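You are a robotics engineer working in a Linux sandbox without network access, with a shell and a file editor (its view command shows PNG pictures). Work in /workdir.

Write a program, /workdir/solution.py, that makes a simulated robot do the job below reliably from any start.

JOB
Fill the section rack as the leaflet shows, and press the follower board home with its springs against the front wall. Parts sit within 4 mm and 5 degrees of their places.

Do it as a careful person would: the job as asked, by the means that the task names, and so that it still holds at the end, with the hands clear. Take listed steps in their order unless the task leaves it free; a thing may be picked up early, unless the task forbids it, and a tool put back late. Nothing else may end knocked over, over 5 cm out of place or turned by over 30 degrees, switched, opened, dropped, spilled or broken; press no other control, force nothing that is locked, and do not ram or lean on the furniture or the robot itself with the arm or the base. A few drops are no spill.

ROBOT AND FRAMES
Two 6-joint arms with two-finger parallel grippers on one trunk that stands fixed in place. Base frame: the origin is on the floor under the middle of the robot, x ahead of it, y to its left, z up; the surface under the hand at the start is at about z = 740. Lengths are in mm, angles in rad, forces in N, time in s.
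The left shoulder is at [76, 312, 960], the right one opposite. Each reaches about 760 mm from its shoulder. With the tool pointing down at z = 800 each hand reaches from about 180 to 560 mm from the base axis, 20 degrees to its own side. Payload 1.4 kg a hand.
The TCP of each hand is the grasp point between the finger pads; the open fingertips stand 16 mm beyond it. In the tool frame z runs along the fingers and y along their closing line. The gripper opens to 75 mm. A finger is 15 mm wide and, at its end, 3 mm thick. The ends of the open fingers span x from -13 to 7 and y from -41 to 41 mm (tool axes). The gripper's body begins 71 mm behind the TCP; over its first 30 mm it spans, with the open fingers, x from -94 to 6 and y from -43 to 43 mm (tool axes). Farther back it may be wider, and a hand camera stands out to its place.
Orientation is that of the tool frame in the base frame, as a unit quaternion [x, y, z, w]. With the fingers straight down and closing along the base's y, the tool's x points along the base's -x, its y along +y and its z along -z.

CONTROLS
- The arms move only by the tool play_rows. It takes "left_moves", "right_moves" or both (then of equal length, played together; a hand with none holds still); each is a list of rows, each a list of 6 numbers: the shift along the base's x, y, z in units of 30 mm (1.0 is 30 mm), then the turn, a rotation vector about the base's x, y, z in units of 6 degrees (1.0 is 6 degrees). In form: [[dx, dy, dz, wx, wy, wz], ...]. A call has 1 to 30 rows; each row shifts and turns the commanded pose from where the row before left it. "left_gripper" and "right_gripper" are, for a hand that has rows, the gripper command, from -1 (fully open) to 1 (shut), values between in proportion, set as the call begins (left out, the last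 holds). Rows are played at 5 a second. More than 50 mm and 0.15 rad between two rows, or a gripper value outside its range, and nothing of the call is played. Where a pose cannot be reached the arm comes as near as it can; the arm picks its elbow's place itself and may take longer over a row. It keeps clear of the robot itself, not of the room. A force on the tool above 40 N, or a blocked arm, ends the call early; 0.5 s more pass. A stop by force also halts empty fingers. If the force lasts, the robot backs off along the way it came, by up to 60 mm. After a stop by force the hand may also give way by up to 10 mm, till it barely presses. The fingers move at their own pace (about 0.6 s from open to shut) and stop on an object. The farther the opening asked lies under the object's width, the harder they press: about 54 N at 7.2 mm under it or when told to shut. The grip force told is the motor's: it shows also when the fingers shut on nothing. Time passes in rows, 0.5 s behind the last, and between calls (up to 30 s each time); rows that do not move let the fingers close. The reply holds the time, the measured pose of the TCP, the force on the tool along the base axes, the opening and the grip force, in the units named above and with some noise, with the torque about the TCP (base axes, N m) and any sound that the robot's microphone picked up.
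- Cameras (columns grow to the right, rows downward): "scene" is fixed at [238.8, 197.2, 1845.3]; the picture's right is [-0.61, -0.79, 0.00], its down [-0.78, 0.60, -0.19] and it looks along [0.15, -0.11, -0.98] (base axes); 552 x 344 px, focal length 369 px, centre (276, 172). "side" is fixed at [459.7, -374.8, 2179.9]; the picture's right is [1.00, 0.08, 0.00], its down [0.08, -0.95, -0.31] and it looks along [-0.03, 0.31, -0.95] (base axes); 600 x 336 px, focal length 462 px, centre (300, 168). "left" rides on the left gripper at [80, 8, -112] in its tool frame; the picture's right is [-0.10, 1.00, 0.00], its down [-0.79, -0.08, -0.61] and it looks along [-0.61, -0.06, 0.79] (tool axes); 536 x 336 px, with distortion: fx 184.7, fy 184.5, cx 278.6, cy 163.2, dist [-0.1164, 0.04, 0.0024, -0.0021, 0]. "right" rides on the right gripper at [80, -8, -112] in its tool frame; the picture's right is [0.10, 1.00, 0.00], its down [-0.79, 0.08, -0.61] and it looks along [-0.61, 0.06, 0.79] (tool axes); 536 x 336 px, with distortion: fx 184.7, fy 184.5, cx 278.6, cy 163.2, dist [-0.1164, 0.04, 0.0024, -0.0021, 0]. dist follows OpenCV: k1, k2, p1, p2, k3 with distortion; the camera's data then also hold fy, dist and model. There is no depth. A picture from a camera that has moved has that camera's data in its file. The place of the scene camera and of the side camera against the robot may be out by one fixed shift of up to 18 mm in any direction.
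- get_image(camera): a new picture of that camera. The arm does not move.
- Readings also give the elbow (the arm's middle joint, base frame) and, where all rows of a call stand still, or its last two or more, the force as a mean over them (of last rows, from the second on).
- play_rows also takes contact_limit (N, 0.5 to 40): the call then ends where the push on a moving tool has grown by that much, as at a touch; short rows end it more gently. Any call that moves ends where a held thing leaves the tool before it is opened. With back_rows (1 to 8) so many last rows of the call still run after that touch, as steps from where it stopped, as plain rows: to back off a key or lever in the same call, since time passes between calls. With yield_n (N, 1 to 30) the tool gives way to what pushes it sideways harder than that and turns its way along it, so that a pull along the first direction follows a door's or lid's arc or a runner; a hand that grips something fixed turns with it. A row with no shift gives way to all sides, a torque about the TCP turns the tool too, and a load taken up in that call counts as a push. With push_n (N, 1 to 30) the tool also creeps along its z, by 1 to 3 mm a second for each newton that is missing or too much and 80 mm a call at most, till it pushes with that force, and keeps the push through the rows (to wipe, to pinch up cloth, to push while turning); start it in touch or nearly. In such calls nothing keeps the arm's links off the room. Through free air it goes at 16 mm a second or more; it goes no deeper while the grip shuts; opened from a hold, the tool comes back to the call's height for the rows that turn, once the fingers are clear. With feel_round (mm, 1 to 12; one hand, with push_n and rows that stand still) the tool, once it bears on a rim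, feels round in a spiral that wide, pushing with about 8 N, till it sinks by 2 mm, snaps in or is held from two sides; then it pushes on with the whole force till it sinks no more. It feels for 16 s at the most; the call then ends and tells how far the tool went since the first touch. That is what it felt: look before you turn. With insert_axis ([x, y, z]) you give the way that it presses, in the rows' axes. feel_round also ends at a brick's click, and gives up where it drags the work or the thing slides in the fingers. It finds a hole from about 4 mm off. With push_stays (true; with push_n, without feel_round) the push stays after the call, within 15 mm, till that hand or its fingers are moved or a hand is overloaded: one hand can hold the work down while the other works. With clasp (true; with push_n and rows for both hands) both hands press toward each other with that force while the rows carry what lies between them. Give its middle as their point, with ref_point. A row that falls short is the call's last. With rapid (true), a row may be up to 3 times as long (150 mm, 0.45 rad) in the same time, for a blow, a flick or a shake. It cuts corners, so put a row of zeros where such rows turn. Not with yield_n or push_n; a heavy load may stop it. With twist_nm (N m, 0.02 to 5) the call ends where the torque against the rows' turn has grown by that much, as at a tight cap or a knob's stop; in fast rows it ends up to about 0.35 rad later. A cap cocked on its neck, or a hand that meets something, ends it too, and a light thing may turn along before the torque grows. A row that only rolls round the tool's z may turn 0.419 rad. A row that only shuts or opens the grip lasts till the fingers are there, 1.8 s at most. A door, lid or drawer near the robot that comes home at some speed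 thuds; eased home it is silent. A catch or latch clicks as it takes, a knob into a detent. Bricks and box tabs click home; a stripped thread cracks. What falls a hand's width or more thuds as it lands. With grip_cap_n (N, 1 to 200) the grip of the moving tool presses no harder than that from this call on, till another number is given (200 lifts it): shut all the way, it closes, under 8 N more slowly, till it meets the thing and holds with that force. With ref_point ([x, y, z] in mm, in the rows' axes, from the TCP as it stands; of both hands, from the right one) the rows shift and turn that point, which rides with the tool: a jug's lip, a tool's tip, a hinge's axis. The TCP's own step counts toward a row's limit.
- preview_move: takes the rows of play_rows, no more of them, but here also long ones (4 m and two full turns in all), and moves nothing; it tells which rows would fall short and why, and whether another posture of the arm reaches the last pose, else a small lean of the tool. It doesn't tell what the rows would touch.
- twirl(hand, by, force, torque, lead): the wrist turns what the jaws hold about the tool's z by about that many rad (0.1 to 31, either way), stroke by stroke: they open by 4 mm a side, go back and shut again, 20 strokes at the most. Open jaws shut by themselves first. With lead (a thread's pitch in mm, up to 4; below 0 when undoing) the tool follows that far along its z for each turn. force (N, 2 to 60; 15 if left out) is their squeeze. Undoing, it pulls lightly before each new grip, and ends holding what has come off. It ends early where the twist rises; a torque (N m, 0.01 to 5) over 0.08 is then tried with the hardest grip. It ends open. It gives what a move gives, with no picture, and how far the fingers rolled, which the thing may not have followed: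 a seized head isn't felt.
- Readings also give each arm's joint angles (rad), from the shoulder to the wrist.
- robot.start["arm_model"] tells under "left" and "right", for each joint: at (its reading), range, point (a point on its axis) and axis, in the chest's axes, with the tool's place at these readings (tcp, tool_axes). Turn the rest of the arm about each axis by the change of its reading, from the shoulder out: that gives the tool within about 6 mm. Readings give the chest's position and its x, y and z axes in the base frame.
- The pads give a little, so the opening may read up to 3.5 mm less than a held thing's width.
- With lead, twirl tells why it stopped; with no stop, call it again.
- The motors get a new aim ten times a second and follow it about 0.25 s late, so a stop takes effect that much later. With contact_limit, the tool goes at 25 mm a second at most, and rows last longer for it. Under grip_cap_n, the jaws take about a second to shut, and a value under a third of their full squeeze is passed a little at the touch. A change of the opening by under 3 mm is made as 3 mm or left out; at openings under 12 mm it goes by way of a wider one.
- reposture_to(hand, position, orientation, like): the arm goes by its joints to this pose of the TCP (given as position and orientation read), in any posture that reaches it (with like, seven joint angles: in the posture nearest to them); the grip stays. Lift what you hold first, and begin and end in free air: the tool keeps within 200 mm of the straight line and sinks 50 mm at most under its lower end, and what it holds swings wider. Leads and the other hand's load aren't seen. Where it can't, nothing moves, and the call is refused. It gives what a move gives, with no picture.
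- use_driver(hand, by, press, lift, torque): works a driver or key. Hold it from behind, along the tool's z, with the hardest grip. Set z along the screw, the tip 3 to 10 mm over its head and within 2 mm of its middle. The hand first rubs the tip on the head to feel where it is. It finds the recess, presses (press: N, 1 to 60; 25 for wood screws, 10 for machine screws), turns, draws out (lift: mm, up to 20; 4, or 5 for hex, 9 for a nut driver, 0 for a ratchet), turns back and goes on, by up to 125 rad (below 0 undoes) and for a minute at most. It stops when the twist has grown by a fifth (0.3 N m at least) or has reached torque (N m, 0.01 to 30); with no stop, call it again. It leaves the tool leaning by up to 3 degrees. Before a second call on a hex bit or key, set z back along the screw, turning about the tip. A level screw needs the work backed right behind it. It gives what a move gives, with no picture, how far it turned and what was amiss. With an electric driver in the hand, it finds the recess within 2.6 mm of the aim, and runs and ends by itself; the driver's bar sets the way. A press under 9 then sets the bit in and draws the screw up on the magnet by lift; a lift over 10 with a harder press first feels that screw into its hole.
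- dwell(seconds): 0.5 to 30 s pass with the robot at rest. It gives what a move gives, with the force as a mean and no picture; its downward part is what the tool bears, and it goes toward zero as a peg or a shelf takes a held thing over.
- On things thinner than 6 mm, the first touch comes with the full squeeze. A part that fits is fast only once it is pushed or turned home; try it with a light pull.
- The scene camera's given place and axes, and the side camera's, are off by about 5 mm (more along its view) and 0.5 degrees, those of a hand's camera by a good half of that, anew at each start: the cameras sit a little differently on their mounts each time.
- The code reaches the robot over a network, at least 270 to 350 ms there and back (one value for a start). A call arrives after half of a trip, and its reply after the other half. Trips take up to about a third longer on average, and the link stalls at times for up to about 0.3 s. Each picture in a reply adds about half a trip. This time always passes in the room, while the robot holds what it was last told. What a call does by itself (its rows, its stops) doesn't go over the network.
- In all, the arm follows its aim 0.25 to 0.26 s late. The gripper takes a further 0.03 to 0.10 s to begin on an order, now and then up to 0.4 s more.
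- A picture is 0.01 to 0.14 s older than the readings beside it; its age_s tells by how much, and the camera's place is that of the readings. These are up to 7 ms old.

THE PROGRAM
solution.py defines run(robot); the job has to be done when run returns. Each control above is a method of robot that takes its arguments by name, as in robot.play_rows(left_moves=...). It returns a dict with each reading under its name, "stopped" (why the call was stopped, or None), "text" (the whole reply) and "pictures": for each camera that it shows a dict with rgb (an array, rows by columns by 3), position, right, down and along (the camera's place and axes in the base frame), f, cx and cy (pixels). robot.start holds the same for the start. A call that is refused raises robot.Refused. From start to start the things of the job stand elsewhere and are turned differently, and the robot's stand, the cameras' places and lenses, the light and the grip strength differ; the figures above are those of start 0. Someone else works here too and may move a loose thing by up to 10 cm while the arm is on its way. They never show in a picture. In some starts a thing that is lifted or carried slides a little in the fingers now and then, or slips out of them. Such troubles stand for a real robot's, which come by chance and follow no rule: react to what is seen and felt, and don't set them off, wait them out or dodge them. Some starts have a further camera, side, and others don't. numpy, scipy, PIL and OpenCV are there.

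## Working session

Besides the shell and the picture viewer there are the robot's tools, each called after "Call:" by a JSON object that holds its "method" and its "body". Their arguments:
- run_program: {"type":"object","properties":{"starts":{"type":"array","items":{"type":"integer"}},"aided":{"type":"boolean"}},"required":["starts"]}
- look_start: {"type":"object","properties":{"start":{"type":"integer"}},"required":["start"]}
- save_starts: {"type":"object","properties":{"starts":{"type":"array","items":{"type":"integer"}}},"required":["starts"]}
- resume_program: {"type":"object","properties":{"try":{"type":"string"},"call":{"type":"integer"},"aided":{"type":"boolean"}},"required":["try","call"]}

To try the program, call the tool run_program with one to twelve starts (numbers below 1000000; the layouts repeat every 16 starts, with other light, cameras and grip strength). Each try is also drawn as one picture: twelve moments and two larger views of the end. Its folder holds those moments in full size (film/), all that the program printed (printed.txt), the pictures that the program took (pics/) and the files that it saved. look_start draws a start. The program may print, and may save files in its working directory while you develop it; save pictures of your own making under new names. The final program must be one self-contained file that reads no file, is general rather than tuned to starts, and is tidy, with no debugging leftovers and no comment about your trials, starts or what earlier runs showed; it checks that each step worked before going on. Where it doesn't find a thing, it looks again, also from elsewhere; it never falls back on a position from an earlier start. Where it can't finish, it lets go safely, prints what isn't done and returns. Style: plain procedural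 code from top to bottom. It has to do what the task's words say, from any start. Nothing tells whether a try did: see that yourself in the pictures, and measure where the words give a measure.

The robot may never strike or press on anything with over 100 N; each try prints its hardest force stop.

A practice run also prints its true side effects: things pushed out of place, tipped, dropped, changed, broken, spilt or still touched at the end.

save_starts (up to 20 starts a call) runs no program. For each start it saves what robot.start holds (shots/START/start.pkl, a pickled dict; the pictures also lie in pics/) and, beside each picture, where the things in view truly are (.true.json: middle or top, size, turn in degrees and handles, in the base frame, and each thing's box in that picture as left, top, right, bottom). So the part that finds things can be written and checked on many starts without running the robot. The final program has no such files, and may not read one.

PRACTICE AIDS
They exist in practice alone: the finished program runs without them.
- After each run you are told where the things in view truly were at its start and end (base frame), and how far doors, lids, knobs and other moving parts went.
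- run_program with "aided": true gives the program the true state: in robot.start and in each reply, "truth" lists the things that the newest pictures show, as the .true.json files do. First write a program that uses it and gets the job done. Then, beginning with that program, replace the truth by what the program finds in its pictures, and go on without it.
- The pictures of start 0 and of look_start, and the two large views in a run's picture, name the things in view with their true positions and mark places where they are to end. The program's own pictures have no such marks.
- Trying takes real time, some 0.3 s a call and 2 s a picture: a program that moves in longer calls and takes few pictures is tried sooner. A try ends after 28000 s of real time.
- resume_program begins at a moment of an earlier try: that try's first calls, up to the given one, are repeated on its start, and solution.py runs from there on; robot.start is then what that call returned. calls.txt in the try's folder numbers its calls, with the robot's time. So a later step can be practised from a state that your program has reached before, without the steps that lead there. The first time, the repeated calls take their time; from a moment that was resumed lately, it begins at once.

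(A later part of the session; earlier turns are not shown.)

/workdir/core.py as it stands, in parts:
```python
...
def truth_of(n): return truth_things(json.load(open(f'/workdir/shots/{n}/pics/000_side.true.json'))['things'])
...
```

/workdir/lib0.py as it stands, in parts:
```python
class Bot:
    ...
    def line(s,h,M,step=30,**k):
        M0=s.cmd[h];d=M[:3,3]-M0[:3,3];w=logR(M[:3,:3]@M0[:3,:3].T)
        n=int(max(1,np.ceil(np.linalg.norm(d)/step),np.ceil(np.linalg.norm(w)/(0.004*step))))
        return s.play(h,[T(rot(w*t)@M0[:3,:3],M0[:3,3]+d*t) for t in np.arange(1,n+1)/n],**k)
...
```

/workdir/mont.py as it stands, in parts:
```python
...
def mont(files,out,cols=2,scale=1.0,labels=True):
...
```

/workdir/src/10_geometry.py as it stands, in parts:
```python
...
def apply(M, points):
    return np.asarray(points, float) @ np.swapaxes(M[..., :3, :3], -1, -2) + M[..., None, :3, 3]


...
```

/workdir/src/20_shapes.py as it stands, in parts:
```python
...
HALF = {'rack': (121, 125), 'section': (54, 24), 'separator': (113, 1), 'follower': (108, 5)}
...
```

```bash
cd /workdir; cat src/40_motion.py src/50_paths.py src/60_plan.py
```

```text
# ---------------------------------------------------------------- moving
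# A joint moves only once its command leads it by a friction band. Each move adds that lead, and
# learns from where the joint came to rest.

BAND = np.radians([0.45, 0.75, 0.55, 0.8, 0.7, 0.8])
BAND_PER_LOAD = np.radians([0.8, 0.6, 0.0])
SCATTER = np.radians([0.07, 0.14, 0.17, 0.17, 0.1, 0.1])
JOINT_SETS = [[j for j in range(6) if bits >> j & 1] for bits in range(1, 64)]


def read(W, reply):
    """Take in a reply. The coarse joint readings are sharpened by the fine reading of the tool's place."""
    W['reading'] = reply
    for hand in HANDS:
        q = np.delete(reply[hand + '_joint angles'], 2)
        places = forward(hand, q + np.eye(7, 6, -1) * 1e-4)[:, :3, 3]
        J = (places[1:] - places[0]).T / 1e-4
        W['joints'][hand] = q + J.T @ np.linalg.solve(J @ J.T + 1e4 * np.eye(3), reply[hand + '_position'] - places[0])
        W['opening'][hand] = reply[hand + '_gripper_width']


def lead_for(W, hand, q, way):
    """What to add to the command of joints that go up (1), down (-1) or are to rest (0)."""
    band = BAND.copy()
    band[1:4] += BAND_PER_LOAD * np.abs(loads(q))
    down, up = W['lead'][hand]
    return way * band + np.where(way > 0, up, np.where(way < 0, down, (up + down) / 2))


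def play(W, hand, commands, **options):
    """Send joint commands as rows. Returns False if the robot stopped short."""
    rows, last = [], W['command'][hand]
    for M in forward(hand, np.clip(commands, Q_LOW + 0.004, Q_HIGH - 0.004)):
        for step in between(last, M, 29.0 if np.linalg.norm(M[:3, 3] - last[:3, 3]) < 49 else 25.0):
            # the robot takes rows to 0.1 mm and 0.0001 rad
            moved = np.round(step[:3, 3] - last[:3, 3], 1)
            turned = np.round(untwist(step @ inverse(last))[3:], 4)
            rows.append(np.r_[moved / 30, np.degrees(turned) / 6].tolist())
            last = pose(twist(np.r_[0, 0, 0, turned])[:3, :3] @ last[:3, :3], last[:3, 3] + moved)
    for first in range(0, len(rows), 30):
        reply = W['robot'].play_rows(**{hand + '_moves': rows[first:first + 30]}, **options)
        read(W, reply)
        if reply['stopped'] or 'out of reach' in reply['text']:
            print('STOP', reply['stopped'], [l for l in reply['text'].split('\n') if 'reach' in l])
            W['command'][hand] = forward(hand, W['joints'][hand])
            return False
    W['command'][hand] = last
    return True


def follow(W, hand, path, learn=False, relax=True):
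    """Lead the joints along a path of motor angles, one row each."""
    start = W['joints'][hand]
    held, way, commands = start.copy(), np.zeros(6), []
    for q in path:
        moving = np.abs(q - held) > 0.0006
        way, held = np.where(moving, np.sign(q - held), way), np.where(moving, q, held)
        commands.append(q + lead_for(W, hand, q, way))
    goal = path[-1]
    commands += [commands[-1]] * 3 + [goal + lead_for(W, hand, goal, np.zeros(6))] * relax
    done = play(W, hand, np.array(commands))
    log(W, 'follow', hand=hand, start=start, goal=goal, way=way, peak=commands[-2], end=W['joints'][hand], learn=learn, n=len(path), lead=W['lead'][hand], load=getattr(held_by(W, hand), 'get', lambda k: None)('kind'))
    if done and learn:
        miss = np.clip(goal - W['joints'][hand], -0.01, 0.01)
        W['lead'][hand] += 0.6 * miss * [way < 0, way > 0]
    return done


def go_straight(W, hand, M, step=15.0, **options):
    path = joints_for(hand, W['cal'][hand], between(tool_of(W, hand), M, step))
    if slack(path).min() < 0:
        print('out of reach', hand, np.round(M[:3, 3]))
        return False
    return follow(W, hand, path, **options)


def misses(M, goal, marks):
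    """The ways (mm) that marks on the tool have to go from M to the goal; height counts half."""
    return (apply(goal, marks) - apply(M, marks)) * [1, 1, 0.5]


def error_to(W, hand, goal, marks):
    return np.linalg.norm(misses(tool_of(W, hand), goal, marks), axis=1).max()


def settle(W, hand, goal, marks, within):
    """Bring marks on the tool to where they are at the goal, in free air. Each nudge moves few joints."""
    for attempt in range(10):
        error, q = error_to(W, hand, goal, marks), W['joints'][hand]
        if error < within:
            return True
        if error > 6:
            if not go_straight(W, hand, goal, learn=True):
                return False
            continue
        miss = misses(tool_of(W, hand), goal, marks).ravel()
        J = misses(tool_of(W, hand), true_tool(hand, W['cal'][hand], q + np.eye(6) * 1e-4), marks).reshape(6, -1).T / 1e-4
        nudges = []
        for joints in JOINT_SETS:
            dq = np.zeros(6)
            dq[joints] = np.linalg.solve(J[:, joints].T @ J[:, joints] + 400 * np.eye(len(joints)), J[:, joints].T @ miss)
            if slack(q + dq) > 0:
                nudges.append((((miss - J @ dq) ** 2).sum() + 0.3 * ((J * SCATTER)[:, joints] ** 2).sum(), q + dq))
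        if not nudges or not follow(W, hand, [min(nudges, key=lambda nudge: nudge[0])[1]], learn=True):
            return False
    return error_to(W, hand, goal, marks) < within


def joint_steps(a, b, step=0.07):
    n = int(np.abs((b - a) * [1, 1, 0.8, 0.6, 0.6, 0.5]).max() / step) + 1
    return a + (b - a) * np.arange(1, n + 1)[:, None] / n


def set_grip(W, hand, opening):
    read(W, W['robot'].play_rows(**{hand + '_moves': [[0] * 6] * 5, hand + '_gripper': max(-1.0, 1 - opening / 37.5)}))


def snap(W, hand):
    return make_view(W, hand, W['robot'].get_image(camera=hand)['pictures'][hand])


def new_world(robot):
    W = {'robot': robot, 'joints': {}, 'opening': {}, 'things': [], 'random': np.random.default_rng(0),
         'cal': {hand: np.zeros(len(ARM_SPREAD)) for hand in HANDS}, 'cov': np.diag(np.tile(ARM_SPREAD, 2) ** 2),
         'lead': {hand: np.zeros((2, 6)) for hand in HANDS}}
    for cal in W['cal'].values():
        cal[SAG], cal[BASE] = np.radians([0.4, -0.1, 0.6]), spread_of(0, 0, 0, 0, -0.5, 0)
    read(W, robot.start)
    W['trimmed_at'] = dict(W['joints'])
    W['command'] = {hand: forward(hand, W['joints'][hand]) for hand in HANDS}
    W['mount'] = {hand: inverse(W['command'][hand]) @ camera_of(robot.start['pictures'][hand]) for hand in HANDS}
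    return W


# ---------------------------------------------------------------- ways through the air

CEILING = TABLE + RACK_HEIGHT
MARGIN = np.radians(2.5)


def grid(x0, x1, y0, y1, z0, z1, step=20.0):
    axes = [np.linspace(a, b, int((b - a) / step) + 2) for a, b in ((x0, x1), (y0, y1), (z0, z1))]
    return np.stack(np.meshgrid(*axes), -1).reshape(-1, 3)


BODY = np.r_[grid(-94, 8, -46, 46, -101, -62), grid(60, 102, -28, 28, -133, -89), grid(-80, -8, -36, 36, -200, -125, 40)]


def hand_points(opening):
    z = np.linspace(16, -62, 27)
    thick, back = (np.interp(-z, -FINGER[:, 0], FINGER[:, k]) for k in (1, 2))
    return np.concatenate([BODY] + [np.c_[7 + (back - 7) * u, side * (opening / 2 + thick * v), z]
                                    for side in (-1, 1) for u, v in ((0, 0), (0, 1), (0.5, 0.5), (1, 0))])


def thing_points(kind):
    (x, y), h = HALF[kind], HEIGHT[kind]
    return grid(-x, x, -y, y, 0, h, 15.0)


def held_by(W, hand):
    return next((t for t in W['things'] if t['hand'] == hand), None)


def carried_points(W, hand):
    thing = held_by(W, hand)
    load = [apply(thing['pose'], thing_points(thing['kind']))] if thing else []
    return np.concatenate([hand_points(W['opening'][hand])] + load)


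def raised(W, hand, q, points, height):
    """The same arm with its shoulder raised until all points are above a height."""
    q = q.copy()
    for _ in range(8):
        short = height - apply(true_tool(hand, W['cal'][hand], q), points)[..., 2].min(-1)
        q[..., 1] -= np.maximum(short, 0) / 500
    return q


def way_up(W, hand, points, height):
    """Motor angles that lift the lowest point straight up, leaning outward where the wrist needs it."""
    M = tool_of(W, hand)
    low = apply(M, points)
    low = low[low[:, 2] < low[:, 2].min() + 8].mean(0)
    out = np.r_[low[:2] - shoulder(hand)[:2], 0]
    axis = np.cross(out / np.linalg.norm(out), [0, 0, 1])
    path, lean = [], 0.0
    while apply(M, points)[:, 2].min() < height:
        up = 12.0 * (len(path) + 1)
        for lean in np.arange(lean, 40):
            M = shift(*low + [0, 0, up]) @ turn(*axis * lean) @ shift(*-low) @ tool_of(W, hand)
            q = joints_for(hand, W['cal'][hand], M)
            if slack(q) > min(MARGIN, slack(W['joints'][hand])):
                break
        else:
            break
        path.append(q)
    return path


def travel(W, hand, M):
    """Take the hand, with what it holds, over everything on the table to M."""
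    points, goal = carried_points(W, hand), joints_for(hand, W['cal'][hand], M)
    if slack(goal) < 0:
        return False
    path = way_up(W, hand, points, CEILING + 12)
    start = path[-1] if path else W['joints'][hand]
    over = raised(W, hand, np.r_[[start], joint_steps(start, goal)], points, CEILING + 32)
    path = path + list(joint_steps(start, over[0], 0.04)) + list(over) + [over[-1]] + list(joint_steps(over[-1], goal, 0.025))
    return follow(W, hand, np.array(path))


def grasp_pose(kind, flip, lean, tilt, along=0.0):
    """The tool in a thing's frame when it pinches its top edge.

    It leans about the closing line and tilts about the thing's length."""
    if kind == 'section':
        depth = 8 + NOTCH * abs(np.sin(np.radians(tilt)))
    else:
        depth = 20
    return shift(along, 0, HEIGHT[kind] - 1.5) @ turn(x=tilt) @ turn(y=lean) @ turn(z=180 * flip) @ DOWN @ shift(z=depth - 16)


# ---------------------------------------------------------------- choosing grasps

GRIP_WIDTH = {'section': 2 * NOTCH, 'separator': 2.0, 'follower': 10.0}
SEAT = {'section': RACK_FLOOR, 'separator': 16.0, 'follower': RACK_FLOOR}
ROWS = (SLOTS[0] + 25.7, SLOTS[1] + 25.7, SLOTS[2] + 25.7, SLOTS[2] - 25.4)
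COLUMNS = (-54.3, 54.3)


def clearance(points, solids):
    """Least distance of points (..., n, 3) from the solids (kind, pose) and the table; below 0 inside."""
    least = points[..., 2].min(-1) - TABLE
    for kind, M in solids:
        local = apply(inverse(M), points)
        for low, high in SHAPES[kind]['boxes']:
            out = np.abs(local - (low + high) / 2) - (high - low) / 2
            least = np.minimum(least, (np.linalg.norm(np.maximum(out, 0), axis=-1) + np.minimum(out.max(-1), 0)).min(-1))
    return least


def solids_but(W, thing):
    return [(t['kind'], t['pose']) for t in W['things'] if t is not thing and not t['hand']]


def grasps_of(kind):
    """Grasps on a thing's top edge, with what each costs."""
    tilts, alongs = ((0, -7, 7, -14, 14), (0, -15, 15)) if kind == 'section' else ((0,), (0, -25, 25, -50, 50))
    grasps, costs = [], []
    for flip in (0, 1):
        for lean in range(-30, 31, 10):
            for tilt in tilts:
                for along in alongs:
                    grasps.append(grasp_pose(kind, flip, lean, tilt, along))
                    costs.append((lean / 20) ** 2 + (tilt / 9) ** 2 + (along / alongs[-1]) ** 2)
    return np.array(grasps), np.array(costs)


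GRASPS = {kind: grasps_of(kind) for kind in GRIP_WIDTH}


def room(W, hand, *tools):
    """Least joint slack (degrees) over several sets of tool poses."""
    return np.degrees(np.min([slack(joints_for(hand, W['cal'][hand], M)) for M in tools], axis=0))


def hover_over(goal):
    return shift(z=CEILING + 8 - goal[2, 3]) @ goal


def best_way(W, thing, goals):
    """The best (cost, hand, grasp, goal) to bring a thing to one of the goals, or None."""
    kind, ways = thing['kind'], []
    grasps, costs = GRASPS[kind]
    for hand in HANDS:
        at = thing['pose'] @ grasps
        picking = room(W, hand, at, at @ shift(z=-40), shift(z=20) @ at)
        for goal in goals:
            spare = np.minimum(picking, room(W, hand, goal @ grasps, hover_over(goal) @ grasps))
            ways += [(costs[k] + 0.6 * max(0, 9 - spare[k]), hand, grasps[k], goal) for k in np.flatnonzero(spare > 2.5)]
    solids = solids_but(W, thing)
    for way in sorted(ways, key=lambda way: way[0])[:150]:
        _, hand, grasp, goal = way
        if (clearance(apply(thing['pose'] @ grasp, hand_points(GRIP_WIDTH[kind] + 16)), solids) > 2
                and clearance(apply(goal @ grasp, hand_points(GRIP_WIDTH[kind])), solids) > 0):
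            return way
    return None
```

```bash
cd /workdir; cat src/65_handle.py src/70_insert.py src/dbg.py ex/common.py ex/e9.py ex/e10.py core.py
```

```text
# ---------------------------------------------------------------- looking and holding

PINCH = shift(z=8)
TIP_MARKS = np.array([(40, 0, 10), (-40, 0, 10), (0, 0, -30)], float)


def other(hand):
    return 'left' if hand == 'right' else 'right'


def rack_of(W):
    return W['things'][0]


def look(W, hands, tries=1, tag=''):
    """Take pictures into the estimate. A held thing may have swung in the fingers, and the rack may have slid."""
    rack = rack_of(W)
    unsettle(W, [rack] + [t for t in W['things'] if t['placed']], rack['pose'], spread_of(1, 1, 0, 0, 0, 0.3))
    for thing in W['things']:
        if thing['hand']:
            unsettle(W, [thing], PINCH, spread_of(0.5, 0.1, 0.5, 0.3, 3 if len(hands) > 1 else 1, 0.3))
    dlook(W, hands, tries, tag)


def take_hold(W, hand, thing):
    """Note that the fingers have shut on a thing, which centres it and turns it square to them."""
    top = shift(z=HEIGHT[thing['kind']])
    M = inverse(tool_of(W, hand)) @ thing['pose'] @ top
    rail = thing['kind'] == 'section'
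    square = M[:3, 1] * [0, 1, rail]
    M[:3, :3] = twist(np.r_[0, 0, 0, np.cross(M[:3, 1], square / np.linalg.norm(square))])[:3, :3] @ M[:3, :3]
    M[1, 3] = 0
    thing['hand'] = hand
    put_at(W, thing, M @ inverse(top), spread_of(1.5, 0.5, 1.5, 2 if rail else 0.5, 1.5, 0.5), PINCH)


def marks_of(thing):
    """Marks on the tool by which a held thing is steered: the ends of its foot and a point above."""
    x = HALF[thing['kind']][0]
    return apply(thing['pose'], [(x, 0, 0), (-x, 0, 0), (0, 0, 40)])


def tool_for(W, thing, M):
    """The tool's pose that has its held thing at M in the rack's frame."""
    return rack_of(W)['pose'] @ M @ inverse(thing['pose'])


def in_rack(W, thing):
    return inverse(rack_of(W)['pose']) @ pose_of(W, thing)


def foot_of(W, thing):
    """The four corners of a thing's foot in the rack's frame."""
    x, y = HALF[thing['kind']]
    return apply(in_rack(W, thing), [(x, y, 0), (x, -y, 0), (-x, y, 0), (-x, -y, 0)])


def lead(W, thing, *poses, step=5.0):
    """Lead a held thing through poses in the rack's frame."""
    hand = thing['hand']
    tools = [tool_of(W, hand)] + [tool_for(W, thing, M) for M in poses]
    path = np.concatenate([between(A, B, step) for A, B in zip(tools, tools[1:])])
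    q = joints_for(hand, W['cal'][hand], path)
    if slack(q).min() < 0: print('  SLACK', np.degrees(slack(q).min()))
    return follow(W, hand, q)


def nodded(W, hand, q, mm):
    """Motor angles with the shoulder alone lowered so that the tool sinks by so much."""
    reach = np.linalg.norm((forward(hand, q)[:3, 3] - shoulder(hand))[:2]) - 20
    return q + [0, mm / reach, 0, 0, 0, 0]


def over(W, thing, M, mm):
    """The tool's pose from which the shoulder alone brings the held thing down to M."""
    hand, cal = thing['hand'], W['cal'][thing['hand']]
    return true_tool(hand, cal, nodded(W, hand, joints_for(hand, cal, tool_for(W, thing, M)), -mm))


def dip(W, thing, height):
    """Sink the held thing's lowest corner to a height in the rack. One joint alone keeps its line best."""
    hand, way = thing['hand'], foot_of(W, thing)[:, 2].min() - height
    return follow(W, hand, [nodded(W, hand, W['joints'][hand], way * k / 4) for k in range(1, 5)])


def line_up(W, thing, M, above, within):
    """Look and correct until the held thing hangs above M."""
    hand = thing['hand']
    for _ in range(3):
        error = error_to(W, hand, over(W, thing, M, above), marks_of(thing))
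        settle(W, hand, over(W, thing, M, above), marks_of(thing), within)
        if error < 5:
            break
        look(W, HANDS, tag='line')
    print('   lined', ends(W, thing), 'err %.1f' % error_to(W, hand, over(W, thing, M, above), marks_of(thing)), 'was %.1f' % error)


def aim(W, hand, eye, target):
    """The tool's pose that has its camera at the eye and the target in the free part of the picture."""
    d = np.subtract(target, eye)
    M = turn(z=np.degrees(np.arctan2(d[1], d[0]))) @ turn(y=20 - np.degrees(np.arctan2(np.hypot(d[0], d[1]), -d[2]))) @ DOWN
    return shift(*(eye - apply(M, [W['mount'][hand][:3, 3]])[0])) @ M


def watch_rack(W, hand):
    """Take the idle hand to where its camera shows the rack from the side."""
    rack = rack_of(W)['pose']
    goal = aim(W, hand, np.array([max(rack[0, 3] - 200, 190), rack[1, 3] + 220 * SIDE[hand], 1060]), apply(rack, [[0, 0, 130]])[0])
    if error_to(W, hand, goal, TIP_MARKS) > 20:
        set_grip(W, hand, 75)
        travel(W, hand, goal)


def pick(W, hand, thing, grasp):
    set_grip(W, hand, GRIP_WIDTH[thing['kind']] + 20)
    travel(W, hand, thing['pose'] @ grasp @ shift(z=-40))
    unsettle(W, [thing], thing['pose'], standing(thing['kind'], 3, 2))
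    look(W, [hand], tag='pick')
    settle(W, hand, thing['pose'] @ grasp @ shift(z=-25), TIP_MARKS, 3)
    settle(W, hand, thing['pose'] @ grasp, TIP_MARKS, 1.3)
    set_grip(W, hand, 0)
    take_hold(W, hand, thing); G0 = thing['pose'].copy()
    go_straight(W, hand, shift(z=25) @ tool_of(W, hand))
    look(W, [hand], tag='lifted')
    print('  in hand', showv(inverse(G0) @ thing['pose']), W['opening'][hand])


# ---------------------------------------------------------------- putting things into the rack

SEPARATOR_TOP = SEAT['separator'] + HEIGHT['separator']


def posed(kind, place, x, y, height, tip_x=0.0, tip_y=0.0):
    """A pose beside a place in the rack, tipped about the rack's axes, with its lowest corner at a height."""
    M = turn(x=tip_x) @ turn(y=tip_y)
    spin = pose(place[:3, :3])
    return shift(place[0, 3] + x, place[1, 3] + y, height - apply(M, thing_points(kind))[:, 2].min()) @ M @ spin


def near_end(W, hand):
    """The sign of the rack's x toward the hand's shoulder."""
    return np.sign(apply(inverse(rack_of(W)['pose']), [shoulder(hand)])[0, 0])


def enter_separator(W, thing, place, stray):
    """One corner goes into its slot first, then the other. Returns whether both are in."""
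    s, rim = near_end(W, thing['hand']), RACK_HEIGHT
    first = posed('separator', place, -0.9 * s, stray - 0.3, rim - 0.5, tip_y=4 * s)
    second = posed('separator', place, 0.1 * s, stray - 0.3, rim - 10.4, tip_y=2.5 * s)
    for M, depth, corner in ((first, rim - 8, np.min), (second, rim - 18, np.max)):
        line_up(W, thing, M, 4.5, 0.8)
        dip(W, thing, depth)
        look(W, HANDS, 2, tag='dip')
        print('   dipped', ends(W, thing), truth_rel(W, thing))
        if corner(foot_of(W, thing)[:, 2]) > rim - 2.5:
            return False
    return True


def enter_section(W, thing, place, stray, tight):
    """The end at the side wall goes in first. Then the front edge drops behind its separator and pushes it on."""
    s, rim, top = np.sign(place[0, 3]), RACK_HEIGHT, SEPARATOR_TOP
    front = place[1, 3] < SLOTS[2]
    at = lambda *numbers: posed('section', place, *numbers)
    y = -5 if front else -1.5
    line_up(W, thing, at(-2.5 * s if tight else -5 * s, y, rim, 0, 4 * s), 5, 1.3)
    dip(W, thing, rim - 6)
    lead(W, thing, at(2 * s, y, rim - 7, 0, 4 * s), at(1.5 * s, y, rim - 9), step=2.5)
    look(W, HANDS, 2, tag='rim')
    print('   rim', corners(W, thing, place), truth_rel(W, thing))
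    if foot_of(W, thing)[:, 2].max() > rim - 4:
        return False
    if front:
        lead(W, thing, at(s, y, top - 8), at(s, 1.5, top - 16), step=3)
    else:
        lead(W, thing, at(s, 2.5 + stray, top + 2, 7), at(s, 2.5 + stray, top - 6, 7), step=2.5)
        print('   front edge', corners(W, thing, place))
        lead(W, thing, at(s, -2, top - 6, 7), at(s, -2, top - 10, 3), at(s, -1, top - 16), step=2.5)
    look(W, HANDS, 2, tag='cell')
    print('   cell', corners(W, thing, place), truth_rel(W, thing))
    return foot_of(W, thing)[:, 2].max() < top - 5


def insert(W, thing, place, tight=False):
    """Bring the held thing into the rack and down onto its place."""
    hand, kind = thing['hand'], thing['kind']
    travel(W, hand, tool_for(W, thing, posed(kind, place, 0, 0, RACK_HEIGHT + 14)))
    look(W, HANDS, 2, tag='arrive')
    for attempt in range(6):
        stray = (0, 0, -0.7, 0.7, -1.2, 1.2)[attempt]
        if enter_separator(W, thing, place, stray) if kind == 'separator' else enter_section(W, thing, place, stray, tight):
            break
        print('  BLOCKED')
        lead(W, thing, shift(z=RACK_HEIGHT + 6 - foot_of(W, thing)[:, 2].min()) @ in_rack(W, thing))
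    else:
        return False
    seat = place[2, 3]
    lead(W, thing, posed(kind, place, 0, 0, min(92, foot_of(W, thing)[:, 2].min() - 5)), posed(kind, place, 0, 0, seat + 10), step=8)
    print('   above seat', corners(W, thing, place))
    lead(W, thing, posed(kind, place, 0, 0, 1), step=3)
    print('   seat', corners(W, thing, place), W['reading'][hand + '_wrist_force'])
    follow(W, hand, [W['joints'][hand]])
    set_grip(W, hand, GRIP_WIDTH[kind] + (4.5 if kind == 'section' else 12))
    thing['hand'], thing['placed'] = None, True
    put_at(W, thing, rack_of(W)['pose'] @ place, spread_of(1.5, 1, 4, 0.7, 0.5, 0.5))
    go_straight(W, hand, tool_of(W, hand) @ shift(z=-45))
    look(W, [hand], tag='down')
    print('  down', corners(W, thing, place), truth_rel(W, thing))
    return True

# ---- development helpers
import pickle, copy, time
np.set_printoptions(suppress=True, linewidth=200, precision=2)
LOG = []
KINDS = {'section rack': 'rack', 'comb section': 'section', 'separator': 'separator', 'sprung follower board': 'follower'}
def log(W, kind, **k):
    LOG.append(dict(kind=kind, t=W['reading'].get('t'), **copy.deepcopy(k)))
def freeze(W):
    return copy.deepcopy({k: v for k, v in W.items() if k not in ('robot', 'reading', 'views')})
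def save_log():
    pickle.dump(LOG, open('log.pkl', 'wb'))
def truth_things(truth):
    out = []
    for t in truth:
        if t['name'] in KINDS and abs(t['centre'][1]) < 650:
            M = shift(t['centre'][0], t['centre'][1], t['foot_top_z'][0]) @ turn(z=t['yaw'])
            if KINDS[t['name']] == 'follower': M = M @ shift(y=5.6)
            out.append((KINDS[t['name']], M))
    return out
def overlay(W, view, k=2):
    im = np.clip(view['rgb'][..., ::-1] * (220 / np.percentile(view['rgb'], 97)), 0, 255).astype(np.uint8)
    im = cv2.resize(im, None, fx=k, fy=k, interpolation=cv2.INTER_CUBIC)
    uv, n, style, J, owner, edge = edge_points(W, view, W['things'], np.zeros(len(W['cov'])))
    for u, o in zip((uv + .5) * k - .5, owner):
        held = o < len(W['things']) and W['things'][o]['hand']
        cv2.circle(im, (int(round(u[0])), int(round(u[1]))), 1, (0, 0, 255) if held else (0, 200, 0), -1)
    return im
def show(M):
    return '%s %s' % (np.round(M[:3, 3], 1), np.round(Rotation.from_matrix(M[:3, :3]).as_euler('ZYX', degrees=True), 1))
def showv(M):
    v = untwist(M); return '%s %s' % (np.round(v[:3], 1), np.round(np.degrees(v[3:]), 1))
def showcal(W, h):
    c = W['cal'][h]; return '%s dq %s sag %s base %s mount %s %s trim %s %s' % (h[0], np.degrees(c[OFFSET]).round(1), np.degrees(c[SAG]).round(1), c[BASE].round(1), c[MOUNT][:3].round(1), np.degrees(c[MOUNT][3:]).round(1), c[TRIM][:3].round(1), np.degrees(c[TRIM][3:]).round(1))
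def truth_now(W, cam='side'):
    r = W['robot'].get_image(camera=cam)
    return r.get('truth') or []
def near_truth(T, p):
    t = min(T, key=lambda t: np.linalg.norm(np.subtract(t['centre'], p)))
    return '%s c %s yaw %s tilt %s z %s' % (t['name'], t['centre'], t['yaw'], t.get('tilt'), t.get('foot_top_z'))
def centre_of(W, t): return apply(pose_of(W, t), [[0, 0, HEIGHT[t['kind']] / 2]])[0]
NPIC = [0]
def dlook(W, hands, tries=1, tag='', things=None, fingers=False):
    hands = [hands] if isinstance(hands, str) else hands
    views = []
    for hand in hands:
        r = W['robot'].get_image(camera=hand); views.append(make_view(W, hand, r['pictures'][hand])); views[-1]['fingers'] = fingers
        if r.get('truth'): W['truth'] = (W.get('truth', []) if len(views) > 1 else []) + r['truth']
    before = freeze(W)
    update(W, views, things or W['things'], tries)
    NPIC[0] += 1
    log(W, 'look', views=[{k: x for k, x in v.items() if k not in ('image', 'slopes')} for v in views], before=before, tag=tag, n=NPIC[0])
    cv2.imwrite('ov_%03d.jpg' % NPIC[0], np.vstack([overlay(W, v) for v in views]))
    print('    look', NPIC[0], tag, ''.join(h[0] for h in hands), ' '.join('%d' % (100 * t['seen'][1]) if t['seen'][0] >= 15 else '-' for t in W['things']))
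    return views
import builtins, os
if os.environ.get('OFFLINE') != '1':
    OUT = open('out.txt', 'w', buffering=1)
    def print(*a, **k): builtins.print(*a, file=OUT, **k)
VERBOSE = False

def survey(W):
    for h in HANDS:
        s = SIDE[h]
        for i, (p, yaw, lean) in enumerate([((330, 330, 960), 0, 15), ((380, 150, 950), -30, 15), ((380, 230, 940), -90, 0), ((300, 400, 950), 0, 0), ((380, 280, 940), 70, 10)]):
            out = s * np.degrees(np.arctan2(p[1] - 300, p[0] - 60))
            M = shift(p[0], s * p[1], p[2]) @ turn(z=out) @ turn(y=-lean) @ turn(z=s * yaw - out) @ DOWN
            travel(W, h, M)
            dlook(W, h, 10 if i == 0 else 1, fingers=i == 1)
        print(showcal(W, h))
def save_state(W, name):
    pickle.dump(freeze(W), open(name + '.pkl', 'wb')); print('STATE', name, 't', W['reading']['t'])
def load_state(robot, f):
    W = pickle.load(open(f, 'rb')); W['robot'] = robot; read(W, robot.start); return W
def ends(W, t):
    x = HALF[t['kind']][0]; P = apply(in_rack(W, t), [(x, 0, 0), (-x, 0, 0)])
    return P[np.argsort(-P[:, 0])].round(1).ravel()
def corners(W, t, place):
    M = inverse(place) @ in_rack(W, t); M = pose(place[:3, :3]) @ M @ inverse(pose(place[:3, :3]))
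    z = foot_of(W, t)[:, 2]
    return 'xy %s z %.1f..%.1f rot %s' % (M[:2, 3].round(1), z.min(), z.max(), np.degrees(untwist(M)[3:]).round(1))
def truth_rel(W, t):
    T = W.get('truth')
    try:
        r = [x for x in T if x['name'] == 'section rack'][0]
        c = centre_of(W, t); x = min((x for x in T if KINDS.get(x['name']) == t['kind']), key=lambda x: np.linalg.norm(np.subtract(x['centre'], c)))
    except Exception: return ''
    R = shift(*r['centre'][:2], TABLE) @ turn(z=r['yaw'])
    return 'T %s tilt %s foot %s rack %s %s' % (apply(inverse(R), [x['centre']])[0].round(1), x['tilt'], x['foot_top_z'][0] - TABLE, r['centre'][:2], r['yaw'])

def put(W, t, x, y, tight=False):
    rack = rack_of(W); kind = t['kind']
    way = best_way(W, t, [rack['pose'] @ shift(x, y, SEAT[kind]) @ turn(z=a) for a in (0, 180)])
    if not way: print('NO WAY'); return False
    cost, h, G, goal = way
    print('--- way', kind, x, y, 'cost %.1f' % cost, h, show(G), 't', W['reading']['t'])
    watch_rack(W, other(h)); pick(W, h, t, G)
    return insert(W, t, inverse(rack['pose'] if 0 else rack0(W, goal, x, y, kind)) @ goal, tight)
def rack0(W, goal, x, y, kind):
    a = 180 * round(yaw_of(inverse(rack_of(W)['pose']) @ goal) / 180)
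    return goal @ inverse(shift(x, y, SEAT[kind]) @ turn(z=a))
def run(robot):
    W = new_world(robot)
    for k, M in truth_things(robot.start['truth']): add_thing(W, k, M, standing(k, 1.5, 1))
    try:
        survey(W)
        for slot, t in zip(SLOTS, [t for t in W['things'] if t['kind'] == 'separator'][::-1]):
            if not put(W, t, 0, slot): return
        save_state(W, 'seps')
        for row, y in enumerate(ROWS[:2]):
            for n, x in enumerate(COLUMNS):
                side = np.sign(apply(W['things'][0]['pose'], [[x, 0, 0]])[0, 1] - W['things'][0]['pose'][1, 3])
                t = min((t for t in W['things'] if t['kind'] == 'section' and not t['placed'] and t['pose'][1, 3] * side > 0), key=lambda t: abs(t['pose'][0, 3] - 350))
                if not put(W, t, x, y, n == 1): return
            save_state(W, 'row%d' % row)
    finally:
        save_log()

SV=[((220,380,1100),(420,400,800)),((170,300,1090),(290,150,790)),((230,200,1110),(430,20,830)),((330,280,1060),(450,20,830)),((330,480,1060),(460,280,800)),((340,170,1050),(560,220,800)),((300,240,1060),(450,430,790)),((210,150,1070),(310,330,790))]
def run(robot):
    W = new_world(robot)
    views=[]
    s={h:np.array([1,SIDE[h],1]) for h in HANDS}
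    for h in HANDS:
        print(travel(W,h,aim(W,h,SV[0][0]*s[h],SV[0][1]*s[h])))
    for h in HANDS:
        for e,t in SV+SV[:1]:
            print(travel(W,h,aim(W,h,e*s[h],t*s[h])))
            if len(views)%8 or (e,t)==SV[0] and len(views)==8*HANDS.index(h):
                v=snap(W,h); v.pop('image'); views.append(v)
    pickle.dump((freeze(W),views,robot.start['truth']),open('survey.pkl','wb'))
import glob,os; os.environ["OFFLINE"]="1"
for _f in sorted(glob.glob('/workdir/src/[0-9]*.py'))+['/workdir/src/dbg.py']:
    exec(compile(open(_f).read(),_f,'exec'),globals())
from mont import mont
import json,sys
class FakeRobot:
    def __init__(s,start): s.start=start
def start_of(n): return pickle.load(open(f'/workdir/shots/{n}/start.pkl','rb'))
def truth_of(n): return truth_things(json.load(open(f'/workdir/shots/{n}/pics/000_side.true.json'))['things'])
def revive(e):
    """world and views of a logged look"""
    return copy.deepcopy(e['before']),[dict(v,image=smoothed(v['rgb'])) for v in e['views']]
def looks(run): return {e['n']:e for e in pickle.load(open(f'/workdir/runs/{run}/log.pkl','rb')) if e['kind']=='look'}
def rectify(W,v,M,x0,x1,y0,y1,k):
    xs,ys=np.meshgrid(np.arange(x0,x1,1/k),np.arange(y1,y0,-1/k))
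    P=apply(inverse(eye_of(W,v))@M,np.c_[xs.ravel(),ys.ravel(),0*xs.ravel()])
    uv=project(v,P)[0].reshape(xs.shape+(2,)).astype(np.float32)
    return cv2.remap(v['rgb'][...,::-1],uv[...,0],uv[...,1],cv2.INTER_CUBIC)
def survey_of(n):
    W,views,T=pickle.load(open(glob.glob('/workdir/runs/01[78]_start%d/survey.pkl'%n)[0],'rb'))
    for v in views: v['image']=smoothed(v['rgb'])
    return W,views,truth_things(T)
```

View /workdir/start0/pics/000_side.png

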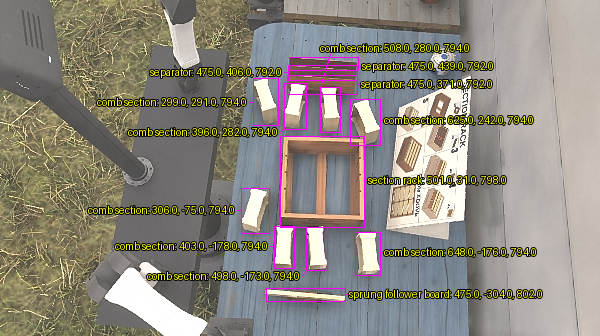

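```bash
cd /workdir; cat t19.py; cat t13.py; ls runs; cat runs/016_start13/out.txt | head -120; cat mont.py
```

```text
from core import *
for n in map(int,sys.argv[1:]):
    _,views,T=survey_of(n); W=pickle.load(open('v/W%d.pkl'%n,'rb')); R=T[0][1]
    G=R@inverse(W['things'][0]['pose'])
    all_=W['things']
    s=str(n)
    for kind,k,c in (('separator',10,5),):
        W['things']=all_[:k]
        s+=' | '
        for sc,M in candidates(W,views,kind,c):
            X=min((X for k,X in T if k==kind),key=lambda X:np.linalg.norm((X-G@M)[:2,3]))
            d=(G@M-X)[:2,3]
            s+=' %.0f'%(100*sc)+(('(%.0f,%.0f)'%tuple(d) if kind!='section' else '') if np.abs(d).max()<15 else 'X')
    print(s)
from core import *
def best(hand,kind,goal,maxlean=35):
    tilts, alongs = ((0,-5,5,-10,10), (0,-15,15)) if kind=='section' else ((0,), (0,-25,25,-50,50))
    G=[];C=[];N=[]
    for flip in (0,1):
        for lean in range(-maxlean,maxlean+1,5):
            for t in tilts:
                for a in alongs:
                    G.append(grasp_pose(kind,flip,lean,t,a)); C.append((lean/25)**2+(t/9)**2+(a/alongs[-1])**2*.7); N.append((lean,t,a))
    return np.array(G),np.array(C),N
GG={k:best('left',k,None) for k in GRIP_WIDTH}
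def cost(hand,kind,goal):
    G,C,N=GG[kind]
    q=backward(hand,shift(z=CEILING+8-goal[2,3])@goal@G); q0=backward(hand,goal@G)
    sl=np.degrees(np.minimum(slack(q),slack(q0)))
    c=C+0.6*np.maximum(0,9-sl)+(np.maximum(0,65-np.degrees(q[:,2]))/8)**2+100*(sl<2.5)
    k=c.argmin(); return c[k],N[k],np.degrees(q[k,2])
for yaw in (-90,-100,-80,0,180):
  print('yaw',yaw)
  for x in (340,370,400,430,460):
    s=''
    for y in (-70,0,70,140):
        R=shift(x,y,740)@turn(z=yaw)
        sep=max((cost('left','separator',R@shift(0,sl,16)) for sl in SLOTS),key=lambda c:c[0])
        sec=max((min((cost(h,'section',R@shift(cx,ry,6)) for h in HANDS),key=lambda c:c[0]) for cx in COLUMNS for ry in ROWS),key=lambda c:c[0])
        fol=cost('right','follower',R@shift(0,-97,6))
        s+=' | %4.1f(%2.0f) %4.1f(%2.0f) %4.1f'%(min(99,sep[0]),sep[2],min(99,sec[0]),sec[2],min(99,fol[0]))
    print(x,s)
002_start1
003_start1
004_start5
006_start4
007_start13
008_start5
009_start5
010_start13
010_start22
011_start10
011_start13
011_start3
012_start0
012_start13
012_start14
012_start5
013_start13
013_start14
014_start14
015_start0
015_start13
016_start13
016_start14
016_start5
017_start48
017_start49
017_start50
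017_start51
017_start52
017_start53
017_start54
017_start55
018_start56
018_start57
018_start58
018_start59
018_start60
018_start61
018_start62
018_start63
    look 1  l 82 66 53 57 48 70 62 - 76 - 84 - -
    look 2  l 81 65 83 44 85 - 71 87 83 85 - 75 61
    look 3  l 87 - - 38 77 - 85 - 89 - 75 - -
    look 4  l 81 73 44 29 - 80 77 - 70 - 81 - -
    look 5  l 92 74 85 53 81 - 75 - 96 - 81 - -
l dq [ 0.4  0.6 -0.1  2.4  1.4 -0.1] sag [ 0.5 -0.1  0.6] base [ 8.9 -1.6 -1.7  0.  -0.  -0. ] mount [ 1.4  1.1 -0.1] [-0.2 -0.1 -0.1] trim [-0.1 -0.7  0.5] [-0.  -0.1  0.1]
    look 6  r 87 - - - 80 72 - 71 - 76 - 85 80
    look 7  r 89 87 61 32 - 78 85 78 82 88 74 - 89
    look 8  r 81 - - - - 76 - 75 - 86 - 73 -
    look 9  r 90 - - - 87 68 - 65 - 77 - 88 84
    look 10  r 81 - - - - 70 - 86 - 92 - 68 75
r dq [-0.1  1.1 -0.1 -2.8 -0.8  1.6] sag [ 0.4 -0.2  0.7] base [-11.6  -4.1   1.4  -0.   -0.   -0. ] mount [1.7 2.1 4.6] [-0.4 -0.   0.1] trim [-0.1 -0.8  0. ] [0.1 0.  0. ]
--- way separator 0 62.4 cost 2.0 left [-48.6   0.   82.7] [180.  20. 180.] t 55.5
    look 11 pick l 71 53 50 76 55 - 68 - 63 - 75 - -
    look 12 lifted l 69 51 47 86 46 - 66 - 60 - 53 - -
  in hand [-7.7 -0.7 -3.6] [-0.2  3.6 -0.1] 0.9
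    look 13 arrive lr 84 80 60 76 81 72 67 - 80 85 76 80 -
    look 14 line lr 85 80 58 77 80 69 68 - 81 81 76 79 -
   lined [ 113.9   62.5  136.  -111.6   63.2  121. ] err 0.8 was 0.9
    look 15 dip lr 86 84 58 79 79 69 68 - 81 82 75 74 -
   dipped [ 112.9   60.5  121.  -112.8   60.8  109.1] T [ -1.7  63.2 159. ] tilt 3 foot 110.0 rack [431.0, 11.0] -87.0
   lined [ 113.1   62.3  121.  -112.6   62.2  109.4] err 0.7 was 2.3
    look 16 dip lr 85 83 59 73 80 70 67 - 82 83 75 77 -
   dipped [ 113.6   60.9  111.2 -112.    60.6   98.9] T [ -1.7  63.2 149. ] tilt 3 foot 100.0 rack [431.0, 11.0] -87.0
   above seat xy [ 0.1 -0.2] z 27.2..27.6 rot [ 0.1 -0.1  0.2]
   seat xy [ 2.9 -0. ] z 13.6..17.2 rot [ 0.  -0.9  0.1] [-1.9, 0.8, 5.7]
    look 17 down l 83 - - 54 - - - - - 85 - 76 -
  down xy [ 0. -0.] z 16.1..16.2 rot [ 0.1 -0.  -0.3] T [ 2.2 62.  60. ] tilt 0 foot 16.0 rack [432.0, 11.0] -87.0
--- way separator 0 11.0 cost 0.6 left [-24.3   0.   82.6] [180.  10. 180.] t 145.1
    look 18 pick l 79 55 56 47 43 - 68 - 74 - - - -
    look 19 lifted l 74 49 87 60 68 - 63 - 71 - - - -
  in hand [-1.7 -0.3 -0.3] [-0.1  1.2  0.1] 0.9
    look 20 arrive lr 85 76 72 75 52 80 73 - 81 81 78 74 -
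    look 21 line lr 83 76 79 76 60 82 72 - 80 80 79 75 -
   lined [ 114.4   10.8  137.3 -110.8   11.1  119.2] err 0.7 was 2.7
    look 22 dip lr 83 75 80 75 63 78 72 - 81 91 78 79 -
   dipped [ 113.6    9.3  125.9 -112.     9.5  112.6] T [ -1.5  10.1 162. ] tilt 3 foot 111.0 rack [432.0, 11.0] -87.0
   lined [ 113.9   11.   120.3 -111.8   11.1  108.6] err 0.8 was 3.4
    look 23 dip lr 84 75 76 71 63 82 71 - 81 94 78 80 -
   dipped [ 113.1   10.2  109.6 -112.7    9.8   98.5] T [ -1.4  11.1 147. ] tilt 3 foot 98.0 rack [432.0, 11.0] -87.0
   above seat xy [0.6 0.1] z 29.5..29.6 rot [ 0.2 -0.   0.1]
   seat xy [1.7 0.3] z 15.0..16.3 rot [ 0.1 -0.3 -0. ] [-0.7, -0.7, 5.6]
    look 24 down l 73 - 57 77 - - - - - - - 83 -
  down xy [ 0.  -0.3] z 16.0..16.1 rot [-0.2 -0.  -0.3] T [ 1.6 10.9 60. ] tilt 0 foot 16.0 rack [432.0, 11.0] -87.0
--- way separator 0 -40.4 cost 0.2 left [ 0.7  0.  82.6] [180.  10. 180.] t 240.3
    look 25 pick l 81 77 - - 65 - 64 - 84 - - - -
    look 26 lifted l 74 87 - - 62 - 66 - 81 - - - -
  in hand [-0.1 -0.7  0.3] [-0.2  0.1  0.1] 1.1
    look 27 arrive lr 85 72 81 76 - 83 73 - 89 - 80 77 -
    look 28 line lr 83 76 81 80 - 82 71 - 88 - 81 80 -
   lined [ 114.3  -40.9  136.8 -111.1  -40.1  120. ] err 1.0 was 2.6
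    look 29 dip lr 82 79 76 75 - 82 66 - 88 - 81 81 -
   dipped [ 113.8  -42.6  126.2 -111.7  -41.5  111.4] T [ -3.  -38.9 162. ] tilt 4 foot 112.0 rack [432.0, 11.0] -87.0
   lined [ 113.8  -40.2  119.2 -112.   -40.4  109.4] err 1.1 was 3.8
    look 30 dip lr 84 81 74 73 85 84 72 - 88 - 81 84 -
   dipped [ 114.2  -42.3  108.  -111.7  -41.7  100.8] T [ -2.  -38.9 147. ] tilt 3 foot 100.0 rack [432.0, 11.0] -87.0
   above seat xy [ 0.6 -0.4] z 26.9..27.1 rot [ 0.  -0.  -0.4]
   seat xy [1.7 0. ] z 15.2..16.6 rot [ 0.  -0.3 -0.2] [1.6, -0.9, 8.2]
    look 31 down l 79 57 89 79 - - - - - - - 83 -
  down xy [ 0.  -1.6] z 15.8..15.9 rot [-1.  -0.  -0.3] T [  0.9 -41.1  60. ] tilt 0 foot 16.0 rack [432.0, 11.0] -87.0
STATE seps t 359.6
--- way section -54.3 88.1 cost 1.6 left [ -1.9  -0.6 111.8] [177.5  19.8 172.6] t 359.6
    look 32 pick l 88 83 - - 57 - 72 - 85 - 80 - -
    look 33 lifted l 77 - - - 61 - 63 - 88 - 82 - -
  in hand [ 1.7 -4.  -0.3] [-1.9 -0.3  1.1] 36.7
    look 34 arrive lr 85 72 77 79 78 80 76 - 66 88 79 81 49
    look 35 line lr 86 71 81 77 80 75 77 - 72 84 81 80 59
   lined [   4.9   87.8  128.5 -102.8   87.5  120.6] err 0.5 was 1.6
    look 36 rim lr 85 65 74 78 78 82 76 - 71 85 81 81 57
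   rim xy [-1.1 -0.3] z 108.5..108.8 rot [-0.   0.1  0. ] T [-53.4  88.9 164. ] tilt 0 foot 109.0 rack [432.0, 11.0] -87.0
   front edge xy [0.3 0.8] z 96.4..101.9 rot [6.4 0.  0. ]
    look 37 cell lr 89 71 79 69 80 76 76 - 69 85 80 73 -
   cell xy [ 2.1 -0.5] z 88.9..89.7 rot [ 0.3 -0.3 -0.3] T [-50.4  88.8 145. ] tilt 0 foot 90.0 rack [432.0, 11.0] -87.0
   above seat xy [ 0.4 -0.1] z 16.4..16.6 rot [-0.   0.1  0.1]
   seat xy [1.7 0.1] z 4.9..5.0 rot [-0.1 -0.  -0.2] [2.2, -0.2, 2.9]
    look 38 down l 25 3 38 1 - - 60 - 27 - - 82 -
  down xy [-0.1  0.1] z 6.0..6.0 rot [-0. -0. -0.] T [-53.5  88.   74. ] tilt 4 foot 19.0 rack [424.0, 19.0] -85.0
--- way section 54.3 88.1 cost 2.6 right [  1.9  -0.6 111.8] [-177.5  -19.8  172.6] t 436.9
    look 39 pick r 15 - - - - 77 - 76 - 77 - 78 72
    look 40 lifted r 12 - - - - 70 - 69 - 79 - 76 67
  in hand [-0.8 -1.6 -1.5] [-1.2  0.6 -0.8] 36.9
    look 41 arrive lr 13 11 6 12 25 72 40 80 15 70 - 76 59
    look 42 line lr 12 8 4 15 24 73 35 80 22 66 - 76 63
   lined [105.6  87.8 120.8  -2.2  87.8 128.6] err 0.4 was 0.4
    look 43 rim lr 12 10 3 10 25 76 38 81 14 69 - 79 62
   rim xy [-3.8 -1.6] z 115.6..119.5 rot [0.4 1.9 0.2] T [116.5  90.9 170. ] tilt 2 foot 114.0 rack [401.0, 51.0] -75.0
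  BLOCKED
   lined [105.7  86.8 120.2  -2.1  86.7 127.1] err 1.2 was 3.8
    look 44 rim lr 13 11 7 8 24 75 34 80 21 63 - 76 61
   rim xy [-2.6 -2.6] z 116.5..118.5 rot [0.5 0.8 0.2] T [117.2  89.7 170. ] tilt 2 foot 115.0 rack [401.0, 51.0] -75.0
  BLOCKED
    look 45 line lr 12 10 4 10 26 73 41 82 18 69 - 77 61
   lined [106.1  87.  122.4  -1.8  87.3 127.7] err 1.1 was 1.1
    look 46 rim lr 13 9 5 14 23 71 36 81 13 66 - 77 61
   rim xy [-2.8 -2.2] z 115.9..119.2 rot [0.7 1.4 0.4] T [117.2  89.7 170. ] tilt 2 foot 114.0 rack [401.0, 51.0] -75.0
  BLOCKED
   lined [105.3  86.9 122.1  -2.5  87.1 128.9] err 0.9 was 4.1
    look 47 rim lr 12 8 4 10 22 70 41 81 22 68 - 79 61
   rim xy [-3.  -2.4] z 116.6..119.3 rot [0.4 1.3 0. ] T [117.2  89.7 170. ] tilt 2 foot 114.0 rack [401.0, 51.0] -75.0
  BLOCKED
   lined [105.5  87.5 123.1  -2.2  87.2 130.5] err 1.1 was 2.6
    look 48 rim lr 12 9 4 9 21 74 46 87 17 66 - 78 61
   rim xy [-3.3 -3. ] z 116.3..119.1 rot [0.3 1.4 0.2] T [117.2  89.7 170. ] tilt 2 foot 114.0 rack [401.0, 51.0] -75.0
  BLOCKED
   lined [105.2  86.6 120.9  -2.6  86.6 128.3] err 1.0 was 4.4
    look 49 rim lr 14 12 6 13 22 74 43 88 27 71 - 79 59
   rim xy [-3. -2.] z 116.7..119.4 rot [0.4 1.2 0. ] T [117.2  89.7 170. ] tilt 2 foot 115.0 rack [401.0, 51.0] -75.0
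  BLOCKED
import sys,cv2,numpy as np
def mont(files,out,cols=2,scale=1.0,labels=True):
    ims=[cv2.imread(f) if isinstance(f,str) else f for f in files]
    ims=[cv2.resize(i,None,fx=scale,fy=scale,interpolation=cv2.INTER_CUBIC) for i in ims]
    H=max(i.shape[0] for i in ims);W=max(i.shape[1] for i in ims)
    rows=(len(ims)+cols-1)//cols
    M=np.zeros((rows*H,cols*W,3),np.uint8)
    for k,i in enumerate(ims):
        r,c=divmod(k,cols);M[r*H:r*H+i.shape[0],c*W:c*W+i.shape[1]]=i
        if labels and isinstance(files[k],str):
            cv2.putText(M,files[k][-34:],(c*W+3,r*H+12),0,0.45,(0,255,255),1)
    cv2.imwrite(out,M)
if __name__=='__main__':
    mont(sys.argv[4:],sys.argv[1],int(sys.argv[2]),float(sys.argv[3]))
```

```bash
cd /workdir; ls shots | sort -n | tr '\n' ' '; cat > plan_draw.py <<'EOF'
from core import *
def draw(things,title='',k=0.42,extra=()):
    im=np.full((int(620*k),int(1150*k),3),255,np.uint8)
    P=lambda p:(int((575-p[1])*k),int((740-p[0])*k))
    for x in range(200,701,100):
        cv2.line(im,P((x,575)),P((x,-575)),(225,225,225),1); cv2.putText(im,str(x),(2,P((x,0))[1]),0,0.33,(120,120,120),1)
    for y in range(-500,501,100): cv2.line(im,P((740,y)),P((120,y)),(225,225,225) if y else (150,150,150),1)
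    col={'rack':(0,90,200),'section':(0,150,0),'separator':(200,0,0),'follower':(160,0,160)}
    for i,(kind,M) in enumerate(things):
        x,y=HALF[kind]; c=apply(M,[(-x,-y,0),(x,-y,0),(x,y,0),(-x,y,0)])
        cv2.polylines(im,[np.array([P(p) for p in c])],True,col[kind],1,cv2.LINE_AA)
        if kind=='rack': cv2.line(im,P(c[0]),P(c[1]),(0,0,255),3)
        if kind=='follower':
            for s in(-66,66): cv2.circle(im,P(apply(M,[(s,12,0)])[0]),2,(0,0,0),-1)
        if kind=='section': cv2.putText(im,str(i),(P(M[:2,3])[0]-5,P(M[:2,3])[1]+4),0,0.33,(0,0,0),1)
    for kind,M in extra:
        x,y=HALF[kind]; c=apply(M,[(-x,-y,0),(x,-y,0),(x,y,0),(-x,y,0)])
        cv2.polylines(im,[np.array([P(p) for p in c])],True,(0,200,255),1,cv2.LINE_AA)
    cv2.putText(im,title,(30,14),0,0.5,(0,0,0),1)
    return im
if __name__=='__main__':
    mont([draw(truth_of(n),str(n)) for n in range(16)],'v/layouts.png',3,1.0)
EOF
python3 plan_draw.py
```

```text
0 1 2 3 4 5 6 7 8 9 10 11 12 13 14 15 16 17 18 19 20 21 53 100 101 1000 1001 5002 5003 70004 70005 900006 900007 
```

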